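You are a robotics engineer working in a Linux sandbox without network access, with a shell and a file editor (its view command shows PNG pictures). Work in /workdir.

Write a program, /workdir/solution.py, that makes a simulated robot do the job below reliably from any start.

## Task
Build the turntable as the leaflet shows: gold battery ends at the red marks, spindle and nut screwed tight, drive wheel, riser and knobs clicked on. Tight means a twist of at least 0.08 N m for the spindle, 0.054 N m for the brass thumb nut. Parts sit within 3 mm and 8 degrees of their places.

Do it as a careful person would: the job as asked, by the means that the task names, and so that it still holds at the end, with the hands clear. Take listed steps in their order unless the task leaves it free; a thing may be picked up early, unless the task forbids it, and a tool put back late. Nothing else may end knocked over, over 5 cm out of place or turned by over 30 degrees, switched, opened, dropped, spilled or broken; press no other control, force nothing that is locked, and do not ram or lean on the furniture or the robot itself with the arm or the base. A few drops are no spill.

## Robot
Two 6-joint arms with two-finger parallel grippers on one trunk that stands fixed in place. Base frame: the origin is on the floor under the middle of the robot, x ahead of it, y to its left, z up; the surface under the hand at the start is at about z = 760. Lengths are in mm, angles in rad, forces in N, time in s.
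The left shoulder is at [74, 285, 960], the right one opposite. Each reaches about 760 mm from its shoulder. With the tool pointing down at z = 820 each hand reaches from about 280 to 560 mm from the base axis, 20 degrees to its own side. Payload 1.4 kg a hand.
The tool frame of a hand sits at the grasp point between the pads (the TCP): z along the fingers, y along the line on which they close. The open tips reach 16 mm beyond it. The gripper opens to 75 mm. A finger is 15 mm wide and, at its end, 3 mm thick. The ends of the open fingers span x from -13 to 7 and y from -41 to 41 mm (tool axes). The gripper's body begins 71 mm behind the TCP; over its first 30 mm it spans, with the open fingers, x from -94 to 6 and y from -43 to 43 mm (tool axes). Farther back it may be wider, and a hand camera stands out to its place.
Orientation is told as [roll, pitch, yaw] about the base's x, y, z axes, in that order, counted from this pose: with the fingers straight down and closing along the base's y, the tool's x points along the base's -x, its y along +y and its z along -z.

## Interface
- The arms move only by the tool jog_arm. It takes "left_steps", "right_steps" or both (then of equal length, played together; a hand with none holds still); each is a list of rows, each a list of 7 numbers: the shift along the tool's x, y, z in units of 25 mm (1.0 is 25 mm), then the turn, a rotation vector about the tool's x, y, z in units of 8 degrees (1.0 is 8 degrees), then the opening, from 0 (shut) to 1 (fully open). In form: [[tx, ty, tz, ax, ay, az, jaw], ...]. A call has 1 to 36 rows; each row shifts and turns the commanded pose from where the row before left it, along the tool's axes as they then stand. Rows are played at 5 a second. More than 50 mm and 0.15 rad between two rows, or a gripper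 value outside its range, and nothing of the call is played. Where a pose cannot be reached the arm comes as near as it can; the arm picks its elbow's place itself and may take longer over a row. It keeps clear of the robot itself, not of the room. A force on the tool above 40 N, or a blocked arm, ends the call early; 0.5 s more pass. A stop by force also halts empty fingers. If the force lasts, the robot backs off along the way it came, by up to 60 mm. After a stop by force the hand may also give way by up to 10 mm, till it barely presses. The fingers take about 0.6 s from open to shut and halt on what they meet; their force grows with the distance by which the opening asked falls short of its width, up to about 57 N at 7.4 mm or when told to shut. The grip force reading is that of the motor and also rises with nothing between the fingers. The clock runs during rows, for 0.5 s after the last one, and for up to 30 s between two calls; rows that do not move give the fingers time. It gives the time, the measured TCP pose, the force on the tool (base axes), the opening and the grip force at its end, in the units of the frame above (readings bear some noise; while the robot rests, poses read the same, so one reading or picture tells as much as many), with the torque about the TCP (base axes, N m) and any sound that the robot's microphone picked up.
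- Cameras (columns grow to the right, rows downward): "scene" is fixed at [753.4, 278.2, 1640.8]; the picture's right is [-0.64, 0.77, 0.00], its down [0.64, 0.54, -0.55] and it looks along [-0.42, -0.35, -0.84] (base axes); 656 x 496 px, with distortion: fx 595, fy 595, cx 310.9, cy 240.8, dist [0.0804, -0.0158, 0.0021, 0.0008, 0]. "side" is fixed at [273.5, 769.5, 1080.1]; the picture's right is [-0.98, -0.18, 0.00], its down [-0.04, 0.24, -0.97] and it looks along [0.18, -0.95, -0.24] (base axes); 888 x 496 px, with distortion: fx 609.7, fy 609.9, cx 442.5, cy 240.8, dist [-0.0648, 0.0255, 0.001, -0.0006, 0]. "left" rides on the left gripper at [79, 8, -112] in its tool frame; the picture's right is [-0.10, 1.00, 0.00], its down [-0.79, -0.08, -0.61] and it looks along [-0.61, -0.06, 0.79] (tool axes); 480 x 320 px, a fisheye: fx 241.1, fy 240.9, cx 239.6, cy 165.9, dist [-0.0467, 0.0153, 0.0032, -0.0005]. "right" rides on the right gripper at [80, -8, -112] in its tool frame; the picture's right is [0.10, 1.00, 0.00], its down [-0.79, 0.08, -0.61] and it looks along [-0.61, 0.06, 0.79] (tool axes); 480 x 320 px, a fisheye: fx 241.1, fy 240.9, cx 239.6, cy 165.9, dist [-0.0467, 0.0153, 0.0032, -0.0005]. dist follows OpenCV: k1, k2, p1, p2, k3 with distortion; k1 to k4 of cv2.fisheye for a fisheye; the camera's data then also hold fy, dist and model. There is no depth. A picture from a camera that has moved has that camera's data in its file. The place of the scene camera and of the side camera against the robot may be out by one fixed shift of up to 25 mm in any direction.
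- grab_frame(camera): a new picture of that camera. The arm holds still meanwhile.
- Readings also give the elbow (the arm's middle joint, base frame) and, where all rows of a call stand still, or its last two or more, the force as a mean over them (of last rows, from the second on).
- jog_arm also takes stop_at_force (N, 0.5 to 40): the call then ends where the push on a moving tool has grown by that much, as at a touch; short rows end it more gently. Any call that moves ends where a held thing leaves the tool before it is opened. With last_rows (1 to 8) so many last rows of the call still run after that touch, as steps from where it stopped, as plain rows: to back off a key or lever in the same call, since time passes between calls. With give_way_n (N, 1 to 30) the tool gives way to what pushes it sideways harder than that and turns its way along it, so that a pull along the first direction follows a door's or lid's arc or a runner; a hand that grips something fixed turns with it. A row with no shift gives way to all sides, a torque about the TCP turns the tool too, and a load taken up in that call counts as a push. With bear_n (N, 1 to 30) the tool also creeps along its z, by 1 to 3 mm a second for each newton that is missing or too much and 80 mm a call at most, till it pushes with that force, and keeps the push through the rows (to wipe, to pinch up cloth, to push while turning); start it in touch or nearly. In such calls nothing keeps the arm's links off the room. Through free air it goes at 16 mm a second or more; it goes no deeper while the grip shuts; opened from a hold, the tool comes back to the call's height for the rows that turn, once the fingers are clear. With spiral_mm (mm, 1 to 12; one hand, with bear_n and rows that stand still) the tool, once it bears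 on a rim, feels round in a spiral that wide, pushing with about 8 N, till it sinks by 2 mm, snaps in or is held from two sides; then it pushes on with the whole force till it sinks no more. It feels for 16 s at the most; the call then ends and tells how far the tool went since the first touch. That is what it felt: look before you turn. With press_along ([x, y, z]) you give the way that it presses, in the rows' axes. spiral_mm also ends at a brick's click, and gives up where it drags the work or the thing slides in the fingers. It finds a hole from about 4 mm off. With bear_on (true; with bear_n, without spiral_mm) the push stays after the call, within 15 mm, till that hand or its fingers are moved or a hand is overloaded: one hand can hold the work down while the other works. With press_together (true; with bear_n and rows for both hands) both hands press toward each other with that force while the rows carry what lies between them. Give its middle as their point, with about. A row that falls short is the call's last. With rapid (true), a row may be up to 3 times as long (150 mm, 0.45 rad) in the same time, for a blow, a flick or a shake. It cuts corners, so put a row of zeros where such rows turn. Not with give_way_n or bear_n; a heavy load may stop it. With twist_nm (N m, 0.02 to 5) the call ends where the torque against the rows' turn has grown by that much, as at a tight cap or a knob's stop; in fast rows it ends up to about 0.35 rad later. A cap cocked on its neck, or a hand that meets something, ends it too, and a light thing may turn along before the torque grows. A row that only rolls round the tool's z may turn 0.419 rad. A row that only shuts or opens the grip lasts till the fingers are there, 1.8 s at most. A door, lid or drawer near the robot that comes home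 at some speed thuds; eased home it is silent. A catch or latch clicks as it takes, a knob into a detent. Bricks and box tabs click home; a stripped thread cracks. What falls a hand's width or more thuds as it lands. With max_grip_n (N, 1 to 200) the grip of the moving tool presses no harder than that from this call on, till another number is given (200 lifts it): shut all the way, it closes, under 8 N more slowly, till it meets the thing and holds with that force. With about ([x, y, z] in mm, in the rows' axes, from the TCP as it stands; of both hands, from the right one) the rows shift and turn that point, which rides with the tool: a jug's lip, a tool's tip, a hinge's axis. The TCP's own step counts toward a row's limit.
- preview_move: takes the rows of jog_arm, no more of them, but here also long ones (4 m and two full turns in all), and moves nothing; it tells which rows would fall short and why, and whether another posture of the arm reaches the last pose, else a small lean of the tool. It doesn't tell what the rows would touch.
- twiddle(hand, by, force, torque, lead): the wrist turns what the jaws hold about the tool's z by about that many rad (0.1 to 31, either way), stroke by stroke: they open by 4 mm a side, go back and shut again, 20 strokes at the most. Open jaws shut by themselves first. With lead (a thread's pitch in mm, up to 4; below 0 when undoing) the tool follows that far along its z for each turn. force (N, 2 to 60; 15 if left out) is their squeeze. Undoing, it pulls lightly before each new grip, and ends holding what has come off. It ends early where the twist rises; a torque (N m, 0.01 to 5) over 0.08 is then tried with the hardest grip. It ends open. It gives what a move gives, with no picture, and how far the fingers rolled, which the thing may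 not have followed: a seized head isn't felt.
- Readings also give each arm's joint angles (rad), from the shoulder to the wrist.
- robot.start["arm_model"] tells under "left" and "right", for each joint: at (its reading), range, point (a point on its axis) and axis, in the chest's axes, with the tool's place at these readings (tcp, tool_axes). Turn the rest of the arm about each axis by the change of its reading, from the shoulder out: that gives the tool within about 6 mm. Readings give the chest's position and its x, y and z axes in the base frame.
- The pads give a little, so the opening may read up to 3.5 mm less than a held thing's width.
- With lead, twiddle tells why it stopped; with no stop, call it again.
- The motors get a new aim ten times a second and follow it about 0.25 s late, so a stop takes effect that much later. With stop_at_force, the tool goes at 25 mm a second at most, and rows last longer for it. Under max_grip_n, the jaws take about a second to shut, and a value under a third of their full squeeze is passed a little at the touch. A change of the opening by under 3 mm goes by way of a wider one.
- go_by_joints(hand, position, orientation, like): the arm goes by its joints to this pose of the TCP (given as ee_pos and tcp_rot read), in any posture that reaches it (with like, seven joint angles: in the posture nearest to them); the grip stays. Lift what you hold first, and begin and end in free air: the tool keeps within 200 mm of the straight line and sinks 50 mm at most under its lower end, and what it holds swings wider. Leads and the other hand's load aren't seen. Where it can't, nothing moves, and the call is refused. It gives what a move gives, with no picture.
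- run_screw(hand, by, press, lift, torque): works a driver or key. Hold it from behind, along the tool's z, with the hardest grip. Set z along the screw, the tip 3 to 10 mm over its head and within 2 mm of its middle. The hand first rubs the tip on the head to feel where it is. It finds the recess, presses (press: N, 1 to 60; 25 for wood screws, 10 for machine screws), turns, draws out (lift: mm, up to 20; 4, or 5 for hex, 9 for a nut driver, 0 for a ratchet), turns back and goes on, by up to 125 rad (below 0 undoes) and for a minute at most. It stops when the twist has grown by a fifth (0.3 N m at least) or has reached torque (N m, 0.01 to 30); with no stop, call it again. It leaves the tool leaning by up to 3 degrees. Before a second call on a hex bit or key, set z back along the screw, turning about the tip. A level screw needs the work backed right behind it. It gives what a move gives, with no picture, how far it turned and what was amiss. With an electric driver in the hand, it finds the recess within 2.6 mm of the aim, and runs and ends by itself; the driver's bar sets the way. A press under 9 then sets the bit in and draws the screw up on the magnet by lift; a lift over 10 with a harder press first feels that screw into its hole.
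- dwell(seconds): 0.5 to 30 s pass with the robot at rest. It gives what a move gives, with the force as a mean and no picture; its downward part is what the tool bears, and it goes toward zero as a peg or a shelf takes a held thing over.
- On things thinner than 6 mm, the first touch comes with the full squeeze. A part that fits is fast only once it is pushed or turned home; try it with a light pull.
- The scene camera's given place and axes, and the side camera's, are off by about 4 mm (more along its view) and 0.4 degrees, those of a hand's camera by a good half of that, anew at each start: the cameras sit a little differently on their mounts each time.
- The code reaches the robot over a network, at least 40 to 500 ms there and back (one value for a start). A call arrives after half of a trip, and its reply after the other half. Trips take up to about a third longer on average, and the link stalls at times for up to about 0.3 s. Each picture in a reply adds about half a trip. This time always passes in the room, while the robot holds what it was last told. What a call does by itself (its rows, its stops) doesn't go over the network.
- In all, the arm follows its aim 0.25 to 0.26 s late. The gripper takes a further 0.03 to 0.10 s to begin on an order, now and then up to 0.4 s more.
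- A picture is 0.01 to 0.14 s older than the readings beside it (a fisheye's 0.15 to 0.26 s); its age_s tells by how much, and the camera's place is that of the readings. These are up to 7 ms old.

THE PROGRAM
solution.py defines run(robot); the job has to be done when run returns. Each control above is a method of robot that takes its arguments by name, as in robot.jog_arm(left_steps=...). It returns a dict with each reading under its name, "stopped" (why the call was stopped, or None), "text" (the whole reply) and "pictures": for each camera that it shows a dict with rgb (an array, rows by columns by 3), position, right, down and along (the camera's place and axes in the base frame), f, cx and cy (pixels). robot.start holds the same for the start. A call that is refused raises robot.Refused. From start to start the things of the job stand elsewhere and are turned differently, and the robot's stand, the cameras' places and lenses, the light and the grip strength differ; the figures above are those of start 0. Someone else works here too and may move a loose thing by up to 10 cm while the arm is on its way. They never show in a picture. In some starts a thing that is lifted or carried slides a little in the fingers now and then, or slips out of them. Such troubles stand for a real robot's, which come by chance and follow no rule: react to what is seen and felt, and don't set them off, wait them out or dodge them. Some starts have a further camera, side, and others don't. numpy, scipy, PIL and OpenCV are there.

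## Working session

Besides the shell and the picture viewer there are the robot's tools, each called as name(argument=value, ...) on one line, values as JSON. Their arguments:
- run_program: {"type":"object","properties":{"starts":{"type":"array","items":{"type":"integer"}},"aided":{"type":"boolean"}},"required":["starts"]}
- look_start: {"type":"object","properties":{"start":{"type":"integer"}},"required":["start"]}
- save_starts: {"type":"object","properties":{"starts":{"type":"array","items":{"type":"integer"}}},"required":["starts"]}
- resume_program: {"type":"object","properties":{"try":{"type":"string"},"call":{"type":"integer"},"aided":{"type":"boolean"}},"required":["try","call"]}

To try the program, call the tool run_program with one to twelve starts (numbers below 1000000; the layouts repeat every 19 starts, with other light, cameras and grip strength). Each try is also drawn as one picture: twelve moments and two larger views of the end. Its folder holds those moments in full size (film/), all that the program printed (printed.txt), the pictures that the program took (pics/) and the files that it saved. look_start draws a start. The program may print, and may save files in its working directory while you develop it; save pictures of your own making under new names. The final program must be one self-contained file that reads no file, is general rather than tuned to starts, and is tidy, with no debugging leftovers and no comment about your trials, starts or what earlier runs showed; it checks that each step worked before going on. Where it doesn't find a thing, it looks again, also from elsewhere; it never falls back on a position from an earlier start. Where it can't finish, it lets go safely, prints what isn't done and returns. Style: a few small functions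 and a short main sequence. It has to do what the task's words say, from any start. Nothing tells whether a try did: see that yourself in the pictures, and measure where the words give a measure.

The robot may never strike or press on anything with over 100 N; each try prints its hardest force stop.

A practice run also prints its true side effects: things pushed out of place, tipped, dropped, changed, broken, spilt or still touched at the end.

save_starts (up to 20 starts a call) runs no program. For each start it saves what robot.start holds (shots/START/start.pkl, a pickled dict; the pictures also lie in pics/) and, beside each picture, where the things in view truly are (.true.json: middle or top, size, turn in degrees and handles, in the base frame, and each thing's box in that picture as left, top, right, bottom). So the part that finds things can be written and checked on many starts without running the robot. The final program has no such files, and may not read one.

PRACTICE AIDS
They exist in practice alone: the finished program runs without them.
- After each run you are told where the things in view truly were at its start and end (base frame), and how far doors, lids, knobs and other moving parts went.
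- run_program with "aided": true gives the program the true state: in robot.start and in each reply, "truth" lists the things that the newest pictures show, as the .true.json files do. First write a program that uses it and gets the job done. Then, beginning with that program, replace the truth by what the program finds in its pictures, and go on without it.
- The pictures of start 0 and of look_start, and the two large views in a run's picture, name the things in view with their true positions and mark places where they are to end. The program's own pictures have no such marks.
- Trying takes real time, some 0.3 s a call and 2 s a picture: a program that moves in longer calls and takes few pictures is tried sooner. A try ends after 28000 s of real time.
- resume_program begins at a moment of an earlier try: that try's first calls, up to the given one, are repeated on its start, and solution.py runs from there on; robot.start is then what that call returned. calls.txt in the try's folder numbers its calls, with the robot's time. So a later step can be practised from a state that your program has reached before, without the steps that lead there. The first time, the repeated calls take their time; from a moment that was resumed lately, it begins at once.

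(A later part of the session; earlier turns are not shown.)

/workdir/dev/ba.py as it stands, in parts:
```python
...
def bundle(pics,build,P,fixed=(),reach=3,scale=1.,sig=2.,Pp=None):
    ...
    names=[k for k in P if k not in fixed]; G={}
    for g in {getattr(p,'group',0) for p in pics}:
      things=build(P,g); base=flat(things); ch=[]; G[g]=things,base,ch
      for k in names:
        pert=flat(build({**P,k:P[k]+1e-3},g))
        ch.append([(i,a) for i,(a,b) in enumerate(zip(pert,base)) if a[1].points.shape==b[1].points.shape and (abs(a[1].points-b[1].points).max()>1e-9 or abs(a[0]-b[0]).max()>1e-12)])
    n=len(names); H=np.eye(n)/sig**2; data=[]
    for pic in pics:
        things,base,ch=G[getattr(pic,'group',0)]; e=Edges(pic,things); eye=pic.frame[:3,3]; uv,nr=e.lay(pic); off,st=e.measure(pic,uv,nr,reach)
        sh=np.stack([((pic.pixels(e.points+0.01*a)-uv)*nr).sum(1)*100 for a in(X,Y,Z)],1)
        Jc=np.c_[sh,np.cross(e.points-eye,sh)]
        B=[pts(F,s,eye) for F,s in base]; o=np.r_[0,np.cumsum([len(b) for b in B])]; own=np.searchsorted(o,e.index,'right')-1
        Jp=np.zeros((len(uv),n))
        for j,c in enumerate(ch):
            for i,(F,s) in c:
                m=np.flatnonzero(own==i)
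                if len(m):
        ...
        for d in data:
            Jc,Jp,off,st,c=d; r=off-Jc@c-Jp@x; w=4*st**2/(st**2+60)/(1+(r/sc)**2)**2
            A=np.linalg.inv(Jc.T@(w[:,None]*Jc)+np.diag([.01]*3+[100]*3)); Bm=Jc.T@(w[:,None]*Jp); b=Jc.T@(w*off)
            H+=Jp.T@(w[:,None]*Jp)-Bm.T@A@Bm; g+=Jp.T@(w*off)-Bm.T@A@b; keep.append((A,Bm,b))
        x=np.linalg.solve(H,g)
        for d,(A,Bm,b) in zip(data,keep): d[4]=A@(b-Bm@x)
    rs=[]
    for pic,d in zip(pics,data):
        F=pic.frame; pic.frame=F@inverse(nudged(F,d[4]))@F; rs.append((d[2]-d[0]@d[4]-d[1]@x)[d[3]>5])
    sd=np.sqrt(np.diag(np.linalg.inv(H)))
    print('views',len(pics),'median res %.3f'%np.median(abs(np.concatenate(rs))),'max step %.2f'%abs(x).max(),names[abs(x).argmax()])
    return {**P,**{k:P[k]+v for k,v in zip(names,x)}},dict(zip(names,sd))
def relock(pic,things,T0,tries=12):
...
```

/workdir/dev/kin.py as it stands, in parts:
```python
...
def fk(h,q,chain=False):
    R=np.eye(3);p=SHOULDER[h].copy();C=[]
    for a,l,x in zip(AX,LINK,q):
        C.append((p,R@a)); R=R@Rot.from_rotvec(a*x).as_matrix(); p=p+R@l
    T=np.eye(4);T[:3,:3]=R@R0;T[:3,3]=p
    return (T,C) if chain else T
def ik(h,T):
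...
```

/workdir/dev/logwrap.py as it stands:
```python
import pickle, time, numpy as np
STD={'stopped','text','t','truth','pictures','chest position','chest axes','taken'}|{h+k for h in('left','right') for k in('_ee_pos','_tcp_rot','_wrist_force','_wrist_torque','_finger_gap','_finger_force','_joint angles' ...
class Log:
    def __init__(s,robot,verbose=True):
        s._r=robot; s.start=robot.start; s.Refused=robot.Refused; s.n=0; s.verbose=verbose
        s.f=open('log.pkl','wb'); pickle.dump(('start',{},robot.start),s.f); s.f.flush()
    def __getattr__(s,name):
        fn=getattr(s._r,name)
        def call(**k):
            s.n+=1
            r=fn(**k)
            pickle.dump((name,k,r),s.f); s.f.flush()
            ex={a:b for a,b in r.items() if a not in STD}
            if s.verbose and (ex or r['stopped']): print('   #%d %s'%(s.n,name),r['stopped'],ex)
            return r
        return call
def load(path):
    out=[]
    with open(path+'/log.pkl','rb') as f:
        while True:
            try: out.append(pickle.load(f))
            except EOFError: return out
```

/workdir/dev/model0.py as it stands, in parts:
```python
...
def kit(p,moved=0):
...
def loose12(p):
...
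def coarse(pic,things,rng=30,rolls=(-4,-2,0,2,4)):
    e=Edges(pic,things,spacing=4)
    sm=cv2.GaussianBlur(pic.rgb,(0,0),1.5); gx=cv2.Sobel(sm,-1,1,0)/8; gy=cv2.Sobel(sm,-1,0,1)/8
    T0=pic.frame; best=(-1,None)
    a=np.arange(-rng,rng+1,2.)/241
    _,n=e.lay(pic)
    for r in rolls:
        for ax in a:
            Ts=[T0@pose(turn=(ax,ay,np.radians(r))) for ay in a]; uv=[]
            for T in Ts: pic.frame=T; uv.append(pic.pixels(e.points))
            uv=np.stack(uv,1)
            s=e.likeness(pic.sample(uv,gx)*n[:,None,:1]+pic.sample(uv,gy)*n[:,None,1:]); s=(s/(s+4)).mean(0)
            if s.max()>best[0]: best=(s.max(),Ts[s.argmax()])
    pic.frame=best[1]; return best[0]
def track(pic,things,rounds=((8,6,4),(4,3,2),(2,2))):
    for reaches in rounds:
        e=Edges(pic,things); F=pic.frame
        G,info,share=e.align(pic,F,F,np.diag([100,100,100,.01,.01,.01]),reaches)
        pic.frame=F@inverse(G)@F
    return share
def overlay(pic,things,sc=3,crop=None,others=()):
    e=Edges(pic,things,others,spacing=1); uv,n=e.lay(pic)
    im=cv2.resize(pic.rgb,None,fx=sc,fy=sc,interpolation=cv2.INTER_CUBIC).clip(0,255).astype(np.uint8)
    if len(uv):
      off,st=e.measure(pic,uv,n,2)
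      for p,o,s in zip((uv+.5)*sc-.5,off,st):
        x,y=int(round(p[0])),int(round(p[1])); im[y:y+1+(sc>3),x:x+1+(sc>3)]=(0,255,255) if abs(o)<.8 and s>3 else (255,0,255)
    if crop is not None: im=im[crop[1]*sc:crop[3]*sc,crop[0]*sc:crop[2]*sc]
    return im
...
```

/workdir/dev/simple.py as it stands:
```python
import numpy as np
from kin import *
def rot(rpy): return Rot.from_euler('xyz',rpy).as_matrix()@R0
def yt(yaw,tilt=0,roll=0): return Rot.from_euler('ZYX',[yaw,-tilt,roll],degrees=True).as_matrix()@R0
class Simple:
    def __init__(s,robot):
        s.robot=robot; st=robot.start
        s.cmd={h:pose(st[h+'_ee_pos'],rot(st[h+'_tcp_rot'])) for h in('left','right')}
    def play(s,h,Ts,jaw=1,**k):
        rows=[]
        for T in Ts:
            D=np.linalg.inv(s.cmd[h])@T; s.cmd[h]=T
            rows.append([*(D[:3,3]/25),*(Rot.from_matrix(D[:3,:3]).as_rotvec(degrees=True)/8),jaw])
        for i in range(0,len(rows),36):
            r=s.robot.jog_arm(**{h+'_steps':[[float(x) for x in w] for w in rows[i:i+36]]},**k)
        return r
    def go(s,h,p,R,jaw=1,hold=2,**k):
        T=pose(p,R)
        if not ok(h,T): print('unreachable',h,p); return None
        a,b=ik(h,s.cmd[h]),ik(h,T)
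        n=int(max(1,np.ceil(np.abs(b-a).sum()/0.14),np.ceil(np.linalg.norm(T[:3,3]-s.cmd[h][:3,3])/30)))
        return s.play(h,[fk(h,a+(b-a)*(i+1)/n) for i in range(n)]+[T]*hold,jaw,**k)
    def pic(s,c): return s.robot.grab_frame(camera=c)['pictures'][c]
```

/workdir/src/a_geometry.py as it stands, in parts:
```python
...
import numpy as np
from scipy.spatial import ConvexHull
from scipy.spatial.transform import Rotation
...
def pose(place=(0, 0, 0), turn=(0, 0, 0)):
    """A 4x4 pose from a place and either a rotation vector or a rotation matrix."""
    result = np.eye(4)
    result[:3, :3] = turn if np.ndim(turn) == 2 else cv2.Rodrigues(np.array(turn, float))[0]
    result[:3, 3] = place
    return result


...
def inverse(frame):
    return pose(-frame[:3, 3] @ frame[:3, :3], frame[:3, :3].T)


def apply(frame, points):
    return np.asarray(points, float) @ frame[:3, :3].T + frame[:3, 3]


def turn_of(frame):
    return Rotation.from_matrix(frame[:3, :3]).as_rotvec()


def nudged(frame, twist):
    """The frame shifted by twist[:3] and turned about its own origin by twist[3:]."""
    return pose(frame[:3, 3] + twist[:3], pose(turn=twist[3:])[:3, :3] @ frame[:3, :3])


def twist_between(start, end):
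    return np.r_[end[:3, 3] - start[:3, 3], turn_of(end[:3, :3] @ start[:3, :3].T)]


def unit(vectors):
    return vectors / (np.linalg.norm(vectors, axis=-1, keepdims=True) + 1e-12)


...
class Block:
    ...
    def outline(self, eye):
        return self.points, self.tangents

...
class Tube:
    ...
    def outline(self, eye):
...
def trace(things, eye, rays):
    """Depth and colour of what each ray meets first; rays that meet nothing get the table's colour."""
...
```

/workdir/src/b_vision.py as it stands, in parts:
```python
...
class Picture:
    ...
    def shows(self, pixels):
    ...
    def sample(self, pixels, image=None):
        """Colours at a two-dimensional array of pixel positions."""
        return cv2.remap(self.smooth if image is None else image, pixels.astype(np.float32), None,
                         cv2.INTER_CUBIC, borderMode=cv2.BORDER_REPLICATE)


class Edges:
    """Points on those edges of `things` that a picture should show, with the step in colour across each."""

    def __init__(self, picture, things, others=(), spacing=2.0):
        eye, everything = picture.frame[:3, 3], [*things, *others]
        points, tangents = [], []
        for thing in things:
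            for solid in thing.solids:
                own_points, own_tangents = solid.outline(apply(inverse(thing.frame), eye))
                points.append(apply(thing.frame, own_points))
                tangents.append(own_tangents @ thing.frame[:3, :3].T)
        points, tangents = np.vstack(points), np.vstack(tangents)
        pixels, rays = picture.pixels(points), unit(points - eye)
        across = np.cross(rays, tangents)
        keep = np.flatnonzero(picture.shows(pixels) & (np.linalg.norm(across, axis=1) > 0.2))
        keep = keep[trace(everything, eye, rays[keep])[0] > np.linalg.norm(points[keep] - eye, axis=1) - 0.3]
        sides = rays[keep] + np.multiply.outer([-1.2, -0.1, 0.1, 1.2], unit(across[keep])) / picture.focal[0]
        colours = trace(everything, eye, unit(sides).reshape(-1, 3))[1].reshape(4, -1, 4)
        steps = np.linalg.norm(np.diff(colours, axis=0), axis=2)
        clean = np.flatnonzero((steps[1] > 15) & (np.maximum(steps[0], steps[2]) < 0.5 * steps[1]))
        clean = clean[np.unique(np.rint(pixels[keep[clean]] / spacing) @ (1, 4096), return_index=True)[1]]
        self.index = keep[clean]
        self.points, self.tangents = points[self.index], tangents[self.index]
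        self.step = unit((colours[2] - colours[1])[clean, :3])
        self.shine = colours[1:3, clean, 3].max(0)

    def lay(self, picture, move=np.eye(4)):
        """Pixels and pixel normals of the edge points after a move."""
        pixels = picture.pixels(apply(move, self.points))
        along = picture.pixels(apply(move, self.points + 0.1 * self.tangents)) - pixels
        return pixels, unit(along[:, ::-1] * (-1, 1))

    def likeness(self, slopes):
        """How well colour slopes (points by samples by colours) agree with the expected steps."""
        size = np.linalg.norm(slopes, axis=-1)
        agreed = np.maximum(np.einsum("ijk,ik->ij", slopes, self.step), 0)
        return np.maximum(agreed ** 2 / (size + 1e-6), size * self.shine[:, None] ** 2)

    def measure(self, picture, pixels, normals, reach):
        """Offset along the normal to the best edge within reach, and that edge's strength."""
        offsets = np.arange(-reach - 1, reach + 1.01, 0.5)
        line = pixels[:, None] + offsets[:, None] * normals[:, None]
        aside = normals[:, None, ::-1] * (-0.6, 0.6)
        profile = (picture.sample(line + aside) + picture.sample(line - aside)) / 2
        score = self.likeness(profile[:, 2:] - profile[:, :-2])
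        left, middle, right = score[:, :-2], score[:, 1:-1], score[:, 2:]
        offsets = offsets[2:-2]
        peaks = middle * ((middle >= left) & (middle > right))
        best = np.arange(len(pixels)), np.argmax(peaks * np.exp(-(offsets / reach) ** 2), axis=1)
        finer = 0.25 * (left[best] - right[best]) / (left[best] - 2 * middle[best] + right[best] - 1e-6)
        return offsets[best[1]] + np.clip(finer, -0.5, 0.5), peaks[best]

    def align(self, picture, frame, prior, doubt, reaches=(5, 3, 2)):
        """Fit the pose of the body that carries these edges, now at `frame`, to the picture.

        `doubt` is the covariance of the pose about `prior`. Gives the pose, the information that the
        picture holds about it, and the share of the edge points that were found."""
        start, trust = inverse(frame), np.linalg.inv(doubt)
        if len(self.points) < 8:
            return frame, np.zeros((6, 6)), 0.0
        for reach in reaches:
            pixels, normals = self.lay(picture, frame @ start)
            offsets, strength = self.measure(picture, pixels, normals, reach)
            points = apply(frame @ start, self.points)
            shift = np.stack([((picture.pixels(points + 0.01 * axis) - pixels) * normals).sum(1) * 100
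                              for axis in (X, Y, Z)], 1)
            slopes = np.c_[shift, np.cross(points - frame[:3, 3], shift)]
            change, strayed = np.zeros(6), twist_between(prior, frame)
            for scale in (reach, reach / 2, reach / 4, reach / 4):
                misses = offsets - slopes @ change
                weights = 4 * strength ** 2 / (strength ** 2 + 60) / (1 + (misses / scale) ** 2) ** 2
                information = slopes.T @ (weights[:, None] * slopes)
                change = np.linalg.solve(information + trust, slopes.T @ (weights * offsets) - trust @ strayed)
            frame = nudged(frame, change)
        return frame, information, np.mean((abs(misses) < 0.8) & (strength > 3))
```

```bash
cd /workdir && python3 - <<'EOF'
s=open('src/b_vision.py').read()
i=s.index("class Edges:")
s=s[:i]+'''class Edges:
    """Points on those edges of `things` that a picture should show, with the step in colour across each."""

    def __init__(self, picture, things, others=(), spacing=2.0):
        self.picture, self.things = picture, list(things)
        eye, everything = picture.frame[:3, 3], [*things, *others]
        outlines = [(number, *solid.outline(apply(inverse(thing.frame), eye)))
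                    for number, thing in enumerate(things) for solid in thing.solids]
        self.owner = np.concatenate([np.full(len(points), number) for number, points, _ in outlines])
        self.local = np.vstack([np.stack([points, points + 0.1 * along], 1) for _, points, along in outlines])
        self.index = np.arange(len(self.owner))
        points, pixels, _ = self.lay()
        rays = unit(points[:, 0] - eye)
        across = np.cross(rays, unit(points[:, 1] - points[:, 0]))
        keep = np.flatnonzero(picture.shows(pixels) & (np.linalg.norm(across, axis=1) > 0.2))
        keep = keep[trace(everything, eye, rays[keep])[0] > np.linalg.norm(points[keep, 0] - eye, axis=1) - 0.3]
        sides = rays[keep] + np.multiply.outer([-1.2, -0.1, 0.1, 1.2], unit(across[keep])) / picture.focal[0]
        colours = trace(everything, eye, unit(sides).reshape(-1, 3))[1].reshape(4, len(keep), 4)
        steps = np.linalg.norm(np.diff(colours, axis=0), axis=2)
        clean = np.flatnonzero((steps[1] > 15) & (np.maximum(steps[0], steps[2]) < 0.5 * steps[1]))
        clean = clean[np.unique(np.rint(pixels[keep[clean]] / spacing) @ (1, 4096), return_index=True)[1]]
        self.owner, self.local, self.index = self.owner[keep[clean]], self.local[keep[clean]], keep[clean]
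        self.step = unit((colours[2] - colours[1])[clean, :3])
        self.shine = colours[1:3, clean, 3].max(0)

    def lay(self):
        """The edge points in the room (each with a neighbour along its edge), their pixels and pixel normals."""
        frames = np.array([thing.frame for thing in self.things])[self.owner]
        points = self.local @ frames[:, :3, :3].transpose(0, 2, 1) + frames[:, None, :3, 3]
        pixels = self.picture.pixels(points)
        return points, pixels[:, 0], unit((pixels[:, 1] - pixels[:, 0])[:, ::-1] * (-1, 1))

    def likeness(self, slopes):
        """How well colour slopes (points by samples by colours) agree with the expected steps."""
        size = np.linalg.norm(slopes, axis=-1)
        agreed = np.maximum(np.einsum("ijk,ik->ij", slopes, self.step), 0)
        return np.maximum(agreed ** 2 / (size + 1e-6), size * self.shine[:, None] ** 2)

    def measure(self, pixels, normals, reach):
        """Offset along the normal to the best edge within reach, and that edge's strength."""
        offsets = np.arange(-reach - 1, reach + 1.01, 0.5)
        line = pixels[:, None] + offsets[:, None] * normals[:, None]
        aside = normals[:, None, ::-1] * (-0.6, 0.6)
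        profile = (self.picture.sample(line + aside) + self.picture.sample(line - aside)) / 2
        score = self.likeness(profile[:, 2:] - profile[:, :-2])
        left, middle, right = score[:, :-2], score[:, 1:-1], score[:, 2:]
        offsets = offsets[2:-2]
        peaks = middle * ((middle >= left) & (middle > right))
        best = np.arange(len(pixels)), np.argmax(peaks * np.exp(-(offsets / reach) ** 2), axis=1)
        finer = 0.25 * (left[best] - right[best]) / (left[best] - 2 * middle[best] + right[best] - 1e-6)
        return offsets[best[1]] + np.clip(finer, -0.5, 0.5), peaks[best]

    def align(self, doubts, reaches=(5, 3, 2)):
        """Move the camera and the things in `doubts` (body: covariance of its pose) till the edges fit.

        Gives the covariances that remain, and notes in `found` which edge points the picture bears out."""
        self.found = np.zeros(len(self.owner), bool)
        if len(self.owner) < 8:
            return doubts
        priors = [body.frame for body in doubts]
        spread, moved = block_diag(*doubts.values()), np.zeros(6 * len(doubts))
        for reach in reaches:
            points, pixels, normals = self.lay()
            offsets, strength = self.measure(pixels, normals, reach)
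            shift = ((self.picture.pixels(points[:, :1] + np.eye(3) / 100) - pixels[:, None]) * normals[:, None]).sum(2)
            slopes = 100 * np.hstack([np.c_[shift, np.cross(points[:, 0] - body.frame[:3, 3], shift)]
                                      * self.carried_by(body)[:, None] for body in doubts])
            offsets = offsets + slopes @ moved
            for scale in (reach, reach / 2, reach / 4, reach / 4):
                weights = 4 * strength ** 2 / (strength ** 2 + 60) / (1 + ((offsets - slopes @ moved) / scale) ** 2) ** 2
                remaining = np.linalg.solve(np.eye(len(moved)) + spread @ (slopes.T * weights) @ slopes, spread)
                moved = remaining @ slopes.T @ (weights * offsets)
            for body, prior, twist in zip(doubts, priors, moved.reshape(-1, 6)):
                body.frame = nudged(prior, twist)
        self.found = (abs(offsets - slopes @ moved) < 0.9) & (strength > 3)
        return {body: remaining[6 * i:6 * i + 6, 6 * i:6 * i + 6] for i, body in enumerate(doubts)}

    def carried_by(self, body):
        return np.full(len(self.owner), -1) if body is self.picture else self.owner == self.things.index(body)

    def share(self, thing=None):
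        """The part of a thing's edge points, or of all, that the last alignment found."""
        found = self.found if thing is None else self.found[self.carried_by(thing)]
        return found.sum() / max(len(found), 12)


def doubt(shift, degrees):
    """A pose covariance from the likely shifts and turns, each one number or one for each axis."""
    return np.diag(np.r_[np.ones(3) * shift, np.ones(3) * np.radians(degrees)] ** 2)
'''
open('src/b_vision.py','w').write(s)
s=open('src/a_geometry.py').read().replace("from scipy.spatial import","from scipy.linalg import block_diag\nfrom scipy.spatial import");open('src/a_geometry.py','w').write(s)
s=open('dev/model0.py').read()
s=s.replace("    _,n=e.lay(pic)\n","    P,_,n=e.lay(); e.points=P[:,0]\n")
s=s.replace("""F=pic.frame
        G,info,share=e.align(pic,F,F,np.diag([100,100,100,.01,.01,.01]),reaches)
        pic.frame=F@inverse(G)@F
    return share""","""pic.cov=e.align({pic:doubt(10,5)},reaches)[pic]
    return e.share()""").replace("uv,n=e.lay(pic)","_,uv,n=e.lay()").replace("e.measure(pic,","e.measure(")
open('dev/model0.py','w').write(s)
s=open('dev/ba.py').read()
s=s.replace("uv,nr=e.lay(pic); off,st=e.measure(pic,","PP,uv,nr=e.lay(); e.points=PP[:,0]; off,st=e.measure(").replace("F@inverse(nudged(F,d[4]))@F","nudged(F,-d[4])")
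open('dev/ba.py','w').write(s)
EOF
cd dev; cat > t5.py <<'EOF'
from ba import *
import pickle
np.set_printoptions(precision=2,suppress=True,linewidth=150)
V=pickle.load(open('views12.pkl','rb')); P=pickle.load(open('P.pkl','rb')); build=lambda p,g:kit(p,g)+loose12(p)
P.update(bcw=2.6,lip=0.5)
for v in V:
    p=v['pic']; p.frame=pose(p.frame[:3,3],turn_of(p.frame)); v['s']=relock(p,build(P,p.group),p.frame,6)
print([(v['n'],round(float(v['s']),2)) for v in V])
for reach,sc in((3,1),(3,.7),(2,.7),(2,.5),(2,.5)):
    P,sd=bundle([v['pic'] for v in V if v['s']>.5],build,P,reach=reach,scale=sc,fixed=('rimi','motb','mots','knz','nutr','nutb','bcw'))
print(' '.join(f'{k}={P[k]:.2f}' for k in P))
for v in V: v['s']=track(v['pic'],build(P,v['pic'].group))
print([(v['n'],round(float(v['s']),2)) for v in V])
pickle.dump(V,open('views12.pkl','wb')); pickle.dump(P,open('P.pkl','wb'))
EOF
time python3 t5.py
```

```text
[(3, 0.81), (5, 0.84), (7, 0.85), (9, 0.82), (11, 0.91), (13, 0.87), (15, 0.83), (17, 0.9), (19, 0.8), (21, 0.83), (23, 0.84), (25, 0.86), (27, 0.85), (29, 0.81), (31, 0.8), (33, 0.8), (35, 0.81), (37, 0.86), (39, 0.87), (41, 0.77), (43, 0.78), (45, 0.89), (47, 0.86), (49, 0.9), (70, 0.84), (72, 0.7), (74, 0.69), (76, 0.65), (78, 0.8), (80, 0.63), (82, 0.81), (84, 0.82), (86, 0.68), (88, 0.88), (90, 0.81), (92, 0.82), (94, 0.85), (96, 0.81), (98, 0.67), (100, 0.87), (102, 0.85), (104, 0.91), (106, 0.89), (108, 0.79)]
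views 44 median res 0.200 max step 0.43 bcz
views 44 median res 0.196 max step 0.17 bcy
views 44 median res 0.188 max step 0.49 bcy
views 44 median res 0.185 max step 0.25 bcy
views 44 median res 0.184 max step 0.07 batx
bx=16.60 mx0=-118.30 mx1=116.85 my0=-346.99 my1=347.77 rimo=85.75 rimi=90.15 rimz=28.85 basez=14.14 floor=18.99 bossr=10.74 bossb=4.96 bossz=30.52 ringx=59.97 ringo=15.25 ringi=12.42 ringz=24.79 slotx=-49.91 slotw=9.61 slotl=47.36 slotz=26.22 by=35.95 ribx=17.98 ribl=5.40 riby=8.98 ribw=2.56 ribz=26.45 markx=19.00 marky=53.94 markr=5.33 forkr=57.93 forkd=7.08 forkt=2.70 forkw=11.50 forkz=39.83 notchw=5.38 notchz=34.42 cx0=-119.97 cy=47.91 cz=27.62 kx=-101.02 ky=23.98 kr=2.69 kz=38.14 tabx=26.21 tabw=9.88 tabz=33.54 rw=8.16 rz=22.50 rr=10.84 axr=1.54 hw=11.99 hd=7.55 hz=26.99 batz=18.72 batr=6.69 batl=48.33 gold=13.62 bhl=46.94 bhw=12.05 bhz=17.92 shr=7.85 shb=4.05 shz=21.99 platr=78.67 platz=22.57 hubr=19.60 hubz=34.56 wr=14.51 wy=9.88 wz=18.01 hexz0=19.73 hexz1=30.03 spr=3.86 spz=56.10 spt=2.08 risr=24.58 risi=21.87 risz=35.04 motr=11.64 motz=15.51 motb=5.00 mots=1.00 knr=9.16 knz=15.00 nutr=12.00 nutb=5.11 bearr=10.78 washr=9.79 washb=3.60 boardz=35.56 ux=1.52 uy=-12.21 ua=-7.63 vy=0.06 va=-0.03 lip=0.62 rx=81.45 batx=-72.69 bex=-92.23 plx=29.68 ply=209.93 box=7.67 shx=7.39 bcl=5.85 bcy=10.15 bcw=2.60 bcz=17.05 wx=379.58 wyy=-58.93 sx=326.77 sy=-128.62 rix=325.88 riy=550.23 mox=192.60 moy=136.44
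[(3, 0.81), (5, 0.83), (7, 0.84), (9, 0.82), (11, 0.91), (13, 0.87), (15, 0.83), (17, 0.9), (19, 0.79), (21, 0.81), (23, 0.85), (25, 0.86), (27, 0.85), (29, 0.81), (31, 0.81), (33, 0.8), (35, 0.82), (37, 0.87), (39, 0.87), (41, 0.77), (43, 0.78), (45, 0.89), (47, 0.85), (49, 0.9), (70, 0.84), (72, 0.71), (74, 0.7), (76, 0.66), (78, 0.8), (80, 0.64), (82, 0.8), (84, 0.82), (86, 0.67), (88, 0.88), (90, 0.81), (92, 0.82), (94, 0.84), (96, 0.81), (98, 0.67), (100, 0.87), (102, 0.84), (104, 0.91), (106, 0.88), (108, 0.79)]
real	2m9.753s
user	2m19.152s
sys	0m1.120s
```

```bash
cd /workdir/dev
cat > t6.py <<'EOF'
from ba import *
import pickle,kin
from logwrap import load
from simple import rot
from scipy.optimize import least_squares
np.set_printoptions(precision=2,suppress=True,linewidth=170)
V=pickle.load(open('views12.pkl','rb')); L=load('/workdir/runs/005_start12'); Wi=pose((367,150,760))
cmd={h:pose(L[0][2][h+'_ee_pos'],rot(L[0][2][h+'_tcp_rot'])) for h in('left','right')}; C={}
for n,(name,k,r) in enumerate(L):
    for h in cmd:
        for row in k.get(h+'_steps',[]): cmd[h]=cmd[h]@pose(np.array(row[:3])*25,np.radians(row[3:6])*8)
    C[n]=dict(cmd)
def jac(h,q):
    T,Ch=kin.fk(h,q,True); return np.array([np.r_[np.cross(a,T[:3,3]-p),a] for p,a in Ch]).T
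for h in('left','right'):
    vs=[v for v in V if v['h']==h and v['n']<100]
    E=[];Tq=[]
    for v in vs:
        qt=kin.ik(h,Wi@v['pic'].frame@inverse(v['M'])); e=kin.ik(h,C[v['n']][h])-v['q']
        tau=jac(h,v['q']).T@np.r_[np.array(v['r'][h+'_mean force'])/1000,v['r'][h+'_wrist_torque']]
        E.append(e);Tq.append(tau)
        print(v['n'],'q',v['q'],'err',np.degrees(qt-v['q']).round(1),'cmd-q',np.degrees(e).round(1))
    E=np.array(E);Tq=np.array(Tq)
    for j in range(6): print(j,np.polyfit(E[:,j],Tq[:,j],1),np.corrcoef(E[:,j],Tq[:,j])[0,1].round(2),end='; ')
    print()
EOF
python3 t6.py
```

```text
3 q [-0.43  0.35 -0.05 -0.31 -0.    0.43] err [ 2.2  5.5 -5.9  6.2 -0.8 -0.7] cmd-q [ 0.2  0.7 -0.6  0.1  0.2 -0.3]
5 q [-0.41  0.47  0.05 -0.53 -0.    0.41] err [ 2.1  5.4 -6.4  6.8 -0.8 -0.5] cmd-q [ 0.2  0.9  0.3 -0.1  0.1 -0.4]
7 q [-0.39  0.58  0.04 -0.62 -0.    0.39] err [ 2.   5.3 -6.9  7.2 -0.7 -0.5] cmd-q [ 0.3  0.8 -1.   0.   0.1 -0.5]
9 q [-0.2   0.58  0.06 -0.63  0.    0.71] err [ 1.4  5.5 -7.1  7.2 -0.9  0. ] cmd-q [ 0.3 -0.5  0.3 -0.2 -0.   0.6]
11 q [-0.15  0.39  0.35 -0.73  0.    1.35] err [ 1.2  5.  -5.5  6.2 -0.8  0.3] cmd-q [ 0.2 -1.   0.5 -0.4 -0.   0.7]
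13 q [-0.24  0.21  0.6  -0.79  0.    1.62] err [ 2.   5.  -4.6  5.2 -0.7 -0.2] cmd-q [ 0.  -0.7  0.4 -0.3 -0.   0.4]
15 q [-0.52  0.65 -0.07 -0.58  0.   -0.17] err [ 2.6  5.6 -7.3  7.6 -0.8 -0.7] cmd-q [-0.3  0.6 -0.5  0.2 -0.  -0.6]
17 q [-0.69  0.53  0.15 -0.66  0.   -0.86] err [ 3.1  5.2 -5.9  6.8 -0.8 -1.2] cmd-q [-0.3 -1.   0.4 -0.2 -0.  -0.4]
19 q [-0.76  0.34  0.43 -0.75 -0.   -1.49] err [ 3.5  5.  -4.6  5.9 -0.7 -1.6] cmd-q [-0.2 -0.8  0.5 -0.5  0.1 -0.6]
21 q [-0.45  0.32  0.49 -1.28  0.21  0.39] err [ 2.4  5.1 -5.1  5.6 -1.8 -1.1] cmd-q [ 0.3 -0.5  0.3 -0.2  0.2  0.2]
23 q [-0.52  0.23  0.84 -1.86  0.39  0.36] err [ 3.4  5.4 -4.7  4.6 -2.9 -1.5] cmd-q [-0.2 -0.8  0.5 -0.4  0.3 -0.6]
25 q [-0.51  0.29  0.61 -1.25  0.71  1.06] err [ 2.8  4.3 -4.   3.6 -1.6 -2.3] cmd-q [ 0.3  0.5 -0.6  0.2  0.5  0.3]
27 q [-0.43  0.27  0.74 -1.7  -0.14 -0.26] err [ 2.8  5.7 -5.8  6.8 -1.9 -1. ] cmd-q [-0.9 -1.   0.  -2.7 -5.4  0.9]
29 q [-0.43  0.27  0.65 -1.32 -0.69 -0.98] err [ 2.   5.6 -6.1  7.8 -1.3 -1. ] cmd-q [ 0.1  0.7 -0.9  0.9 -0.7 -0.6]
31 q [-0.7  -0.08  1.01 -1.49  0.42  0.57] err [ 5.1  5.7 -2.7  1.3 -3.1 -3.5] cmd-q [-0.3 -0.6  0.4 -0.3  0.3  0.4]
33 q [-0.51  0.28  0.5  -0.78  0.01  0.51] err [ 2.9  5.1 -5.   5.5 -0.6 -1.5] cmd-q [ 0.3  0.6 -0.6  0.6 -0.6 -0.4]
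35 q [-0.01  0.17  0.65 -0.81  0.01  0.01] err [ 0.7  6.1 -5.5  5.  -1.1  0.8] cmd-q [ 0.3 -0.5  0.2 -0.  -0.7 -0.4]
37 q [ 0.11 -0.39  1.29 -1.6  -0.07 -0.08] err [-0.3 10.7 -3.7 -1.1 -0.7  1.5] cmd-q [ 1.1 -3.5  4.  -5.  -1.  -0.9]
39 q [ 0.12 -0.02  0.87 -0.72 -0.51 -1.7 ] err [-0.9  6.3 -4.8  3.2 -1.3  2.6] cmd-q [ 0.5 -3.6  3.  -3.1 -0.4 -1.1]
41 q [ 0.14  0.64 -0.03 -0.55 -0.   -0.15] err [ 0.1  6.  -8.5  8.  -1.5  1.4] cmd-q [ 0.6 -4.   4.  -3.5  0.2  0.2]
43 q [ 0.2   0.12  0.87 -1.68 -0.13 -0.15] err [-0.5  6.3 -5.5  5.3 -0.6  1.8] cmd-q [ 1.1 -3.8  3.6 -4.5 -1.4 -0.3]
45 q [ 0.63  0.67 -0.14 -0.49  0.03 -0.12] err [-1.4  5.1 -7.1  7.7 -1.7  3. ] cmd-q [ 1.4 -3.2  3.4 -3.2 -1.8 -0.9]
47 q [ 0.69  0.23  0.69 -1.62 -0.09 -0.14] err [-2.4  4.3 -3.6  4.7  0.6  3.5] cmd-q [ 1.7 -3.2  3.3 -4.5 -3.   0.1]
49 q [ 0.64  0.17  0.64 -0.74  0.03 -0.11] err [-2.1  5.  -4.4  5.1 -1.8  3.8] cmd-q [ 1.4 -3.5  2.4 -3.1 -1.7 -1.6]
0 [-15.69   0.15] -0.41; 1 [-0.43 -0.  ] -0.06; 2 [-1.88  0.01] -0.09; 3 [ 0.47 -0.  ] 0.04; 4 [-5.9  -0.05] -0.74; 5 [-2.09 -0.01] -0.29; 
70 q [ 0.6   0.52 -0.33 -0.18  0.01 -0.6 ] err [ 0.2 -0.9  1.6 -2.7 -1.1 -3.1] cmd-q [ 0.2  0.7 -0.8 -0.4 -0.7 -0.3]
72 q [ 0.59  1.03 -0.83 -0.26 -0.04 -0.59] err [ 0.4 -2.1  4.5 -4.4 -1.1 -3.1] cmd-q [-0.2  0.4  0.2 -1.  -0.6  0.3]
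74 q [ 0.39  0.77 -0.32 -0.51 -0.04 -0.39] err [ 0.3 -1.5  2.8 -3.8 -1.1 -3. ] cmd-q [-0.2 -1.1  0.6 -0.6  0.3  0.5]
76 q [ 0.62  0.45  0.4  -1.51 -0.42 -0.46] err [ 0.  -1.   0.8 -1.5 -0.9 -2.8] cmd-q [ 0.3 -1.   0.6 -0.7 -0.6 -0.3]
78 q [ 0.61  0.63 -0.08 -0.95  0.35  0.7 ] err [ 1.2 -1.   1.6 -2.9 -1.4 -3.7] cmd-q [-0.1  0.5 -0.2  0.2  0.5  0.4]
80 q [ 0.5   0.65 -0.14 -0.35 -0.49 -1.92] err [ 0.2 -3.5  5.5 -5.2 -1.  -2.3] cmd-q [-0.3  0.7 -0.7  0.7 -0.6 -0.5]
82 q [ 0.37  0.52  0.01 -0.52 -0.01 -0.38] err [ 0.3 -1.2  2.1 -3.4 -1.  -2.9] cmd-q [-0.3 -0.9  0.5 -0.4  0.4  0.7]
84 q [ 0.5  -0.04  0.87 -1.54 -0.34 -0.37] err [-0.2 -1.4  0.7 -1.6 -0.4 -2.4] cmd-q [ 0.2 -0.5  0.3 -0.2 -0.5 -0.1]
86 q [ 0.29  0.14  0.6  -1.02  0.73  1.17] err [ 1.3 -1.8  1.3 -2.4 -1.  -4.1] cmd-q [-0.3  0.5 -0.6  0.5  0.7  0.7]
88 q [ 0.8  -0.03  0.84 -1.4  -0.52 -0.62] err [ 0.4 -1.5  0.9 -1.6 -1.2 -2.8] cmd-q [ 0.1 -0.7  0.4 -0.3 -0.6 -0.4]
90 q [ 0.77  0.57 -0.04 -0.53 -0.01 -0.76] err [ 0.5 -0.6  1.4 -2.8 -1.3 -3.1] cmd-q [-0.4  0.4 -0.4  0.4  0.5 -0.2]
92 q [ 1.01  0.27  0.57 -1.31 -0.63 -0.84] err [ 0.4 -0.9  0.9 -1.8 -1.3 -2.8] cmd-q [ 0.3 -0.8  0.6 -0.4 -0.8 -0.4]
94 q [ 0.84  0.25  0.58 -1.38  0.44  0.59] err [ 1.5 -0.8  0.6 -1.9 -1.6 -3.6] cmd-q [-0.1 -0.9  0.4 -0.3  0.2  0.2]
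96 q [ 0.67  0.32  0.37 -1.22 -0.06 -0.11] err [ 0.8 -0.7  0.7 -2.  -1.2 -3.1] cmd-q [-0.3  0.5 -0.6  0.5 -0.6 -0.5]
98 q [ 0.84  0.25  0.57 -0.82 -0.01 -0.84] err [ 0.2 -0.4  0.9 -2.4 -1.3 -3.1] cmd-q [ 0.2 -0.9  0.5  0.6  0.4 -0.3]
0 [-12.01   0.03] -0.4; 1 [19.36  0.15] 0.89; 2 [-65.04   0.07] -0.85; 3 [20.81  0.05] 0.4; 4 [-1.47  0.02] -0.22; 5 [-4.89 -0.02] -0.61; 
```

```bash
cd /workdir/dev; grep -E "#(26|28|34|36|38) " ../runs/005_start12/printed.txt; cat > t7.py <<'EOF'
from ba import *
import pickle,kin
from logwrap import load
from scipy.optimize import least_squares
np.set_printoptions(precision=2,suppress=True,linewidth=170)
V=pickle.load(open('views12.pkl','rb')); Wi=pose((367,150,760))
def grav(h,q):
    T,Ch=kin.fk(h,q,True); P=[c[0] for c in Ch]
    ms=[((P[1]+P[2])/2,1.2),((P[2]+P[3])/2,.9),(P[3],.3),(P[4],.4),(apply(T,[-44,0,-110]),.75)]
    return np.array([sum(a@np.cross(c-p,[0,0,-9.81*m]) for c,m in ms[max(0,j-1):]) for j,(p,a) in enumerate(Ch)])/1000
for h in('left','right'):
    vs=[v for v in V if v['h']==h and v['n'] not in(27,37,100)]
    for v in vs: v['g']=grav(h,v['q']); v['w']=np.linalg.cholesky(np.linalg.inv(v['pic'].cov*4+doubt(.3,.1))).T
    print(np.mean([v['g'] for v in vs],0),np.std([v['g'] for v in vs],0))
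    for name,s in(('off',[1,0,0,0]),('off+grav',[1,1,0,0]),('+gain',[1,1,1,0]),('+base',[1,1,0,1]),('all',[1,1,1,1])):
        sig=np.r_[[3]*6,[3]*3,[.3]*3,np.array([0,.3,.3,2,2,2])*s[1],np.ones(6)*s[2],np.array([5,5,5,1,1,0])*s[3]]
        def pred(v,u):
            x=u*sig; T=kin.fk(h,v['q']+np.radians(x[:6]+x[12:18]*v['g']+x[18:24]*v['q']))@v['M']@pose(x[6:9],np.radians(x[9:12]))
            S=pose(kin.SHOULDER[h]); return inverse(Wi)@S@pose(x[24:27],np.radians(x[27:]))@inverse(S)@T
        res=lambda u:np.r_[np.concatenate([v['w']@twist_between(pred(v,u),v['pic'].frame) for v in vs]),u]
        r=least_squares(res,np.zeros(30),loss='soft_l1',f_scale=2); x=r.x*sig
        R=np.array([twist_between(pred(v,r.x),v['pic'].frame) for v in vs]); R[:,3:]*=57.3
        print(h,name,'cost %.0f'%r.cost,'rms',np.sqrt((R**2).mean(0))); print('    off',x[:6],'cam',x[6:12],'grav',x[12:18],'\n    gain',x[18:24],'base',x[24:])
EOF
python3 t7.py
```

```text
   #26 jog_arm None {'left_mean force': [0.6, 5.38, 1.79], 'right_mean force': [0.09, 0.08, 0.18]}
   #28 jog_arm None {'left_mean force': [-2.03, 0.04, 0.28], 'right_mean force': [0.16, 0.27, 0.05]}
   #34 jog_arm None {'left_mean force': [1.88, -0.45, -0.1], 'right_mean force': [0.15, -0.04, 0.11]}
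   #36 jog_arm None {'left_mean force': [1.18, -0.18, 0.19], 'right_mean force': [0.04, -0.23, 0.04]}
   #38 jog_arm None {'left_mean force': [-1.21, -0.45, -0.37], 'right_mean force': [-0.25, 0.04, 0.36]}
[ 0.    6.69  4.22  0.19 -0.    0.  ] [0.   1.61 0.25 0.33 0.1  0.  ]
left off cost 1751 rms [5.75 9.99 4.04 0.28 0.24 0.24]
    off [ 1.68  4.75 -5.58  6.73 -0.75 -0.13] cam [ 0.87 -1.96  4.09 -0.15 -0.32 -0.29] grav [0. 0. 0. 0. 0. 0.] 
    gain [0. 0. 0. 0. 0. 0.] base [0. 0. 0. 0. 0. 0.]
left off+grav cost 1547 rms [ 4.88 10.59  1.66  0.48  0.65  0.19]
    off [ 1.47  8.48 -9.38  6.6  -0.8   0.03] cam [ 2.46 -0.43  4.16 -0.24 -0.33 -0.36] grav [-0.   -0.52  0.86  0.36  0.64  0.  ] 
    gain [0. 0. 0. 0. 0. 0.] base [0. 0. 0. 0. 0. 0.]
left +gain cost 1091 rms [1.91 3.66 1.56 0.41 0.58 1.81]
    off [ 0.36  7.13 -8.25  7.4  -0.8   0.14] cam [ 0.99  0.7   2.64 -0.19 -0.38 -0.28] grav [-0.   -0.27  0.65  2.11 -0.23  0.  ] 
    gain [-4.12 -1.11  0.63  1.68 -0.42  0.15] base [0. 0. 0. 0. 0. 0.]
left +base cost 108 rms [0.56 0.78 0.46 0.13 0.12 0.16]
    off [ 0.54 -0.51 -0.28  5.91 -1.27  0.97] cam [ 1.6  -0.93  2.69 -0.25 -0.05 -0.08] grav [ 0.    0.05  0.17  0.66  1.51 -0.  ] 
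    gain [-0. -0.  0.  0.  0. -0.] base [26.56 -0.43 -6.8   0.22 -0.39  0.  ]
left all cost 103 rms [0.51 0.76 0.48 0.12 0.12 0.16]
    off [ 0.53  0.07 -0.74  5.75 -1.28  0.97] cam [ 1.64 -0.69  2.43 -0.22 -0.05 -0.09] grav [-0.   -0.08  0.27  0.36  1.51  0.  ] 
    gain [-0.07  0.84 -0.1  -0.27  0.05 -0.07] base [26.31 -0.49 -7.36  0.23 -0.39  0.  ]
[ 0.    8.42  4.64  0.31  0.03 -0.  ] [0.   2.43 0.25 0.29 0.12 0.  ]
right off cost 386 rms [1.98 1.49 2.63 0.41 0.41 0.19]
    off [ 0.74 -0.95  1.59 -2.17 -0.95 -3.28] cam [-1.42  2.19  3.96 -0.36 -0.15 -0.07] grav [0. 0. 0. 0. 0. 0.] 
    gain [0. 0. 0. 0. 0. 0.] base [0. 0. 0. 0. 0. 0.]
right off+grav cost 293 rms [1.81 1.55 1.4  0.44 0.39 0.21]
    off [ 0.71 -2.65  2.21 -2.1  -0.92 -3.23] cam [-1.01  0.73  4.99 -0.3  -0.2  -0.11] grav [-0.    0.16 -0.13  0.57  0.21  0.  ] 
    gain [0. 0. 0. 0. 0. 0.] base [0. 0. 0. 0. 0. 0.]
right +gain cost 281 rms [1.85 1.39 1.44 0.42 0.37 0.24]
    off [ 0.56 -2.54  2.04 -2.25 -0.88 -3.2 ] cam [-0.93  0.33  5.56 -0.4  -0.22 -0.13] grav [ 0.    0.14 -0.08  0.13  0.24 -0.  ] 
    gain [ 0.19  0.01 -0.23 -0.55 -0.12  0.2 ] base [0. 0. 0. 0. 0. 0.]
right +base cost 156 rms [1.38 0.89 1.15 0.35 0.27 0.21]
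    off [ 0.26  0.05  0.23 -2.27 -0.53 -2.96] cam [-1.2   1.98  5.11 -0.13 -0.11 -0.05] grav [-0.    0.05  0.08  0.34  0.27 -0.  ] 
    gain [-0. -0. -0.  0.  0. -0.] base [-6.48 -0.99  0.75  0.16 -0.89  0.  ]
right all cost 148 rms [1.31 0.96 1.14 0.32 0.27 0.22]
    off [ 0.4  -0.28 -0.11 -2.03 -0.53 -2.94] cam [-1.1   2.44  5.14 -0.18 -0.11 -0.05] grav [-0.    0.12  0.08 -0.02  2.12 -0.  ] 
    gain [-0.18 -0.37  0.01 -0.3   0.58  0.11] base [-6.92 -1.5  -0.99  0.17 -0.9   0.  ]
```

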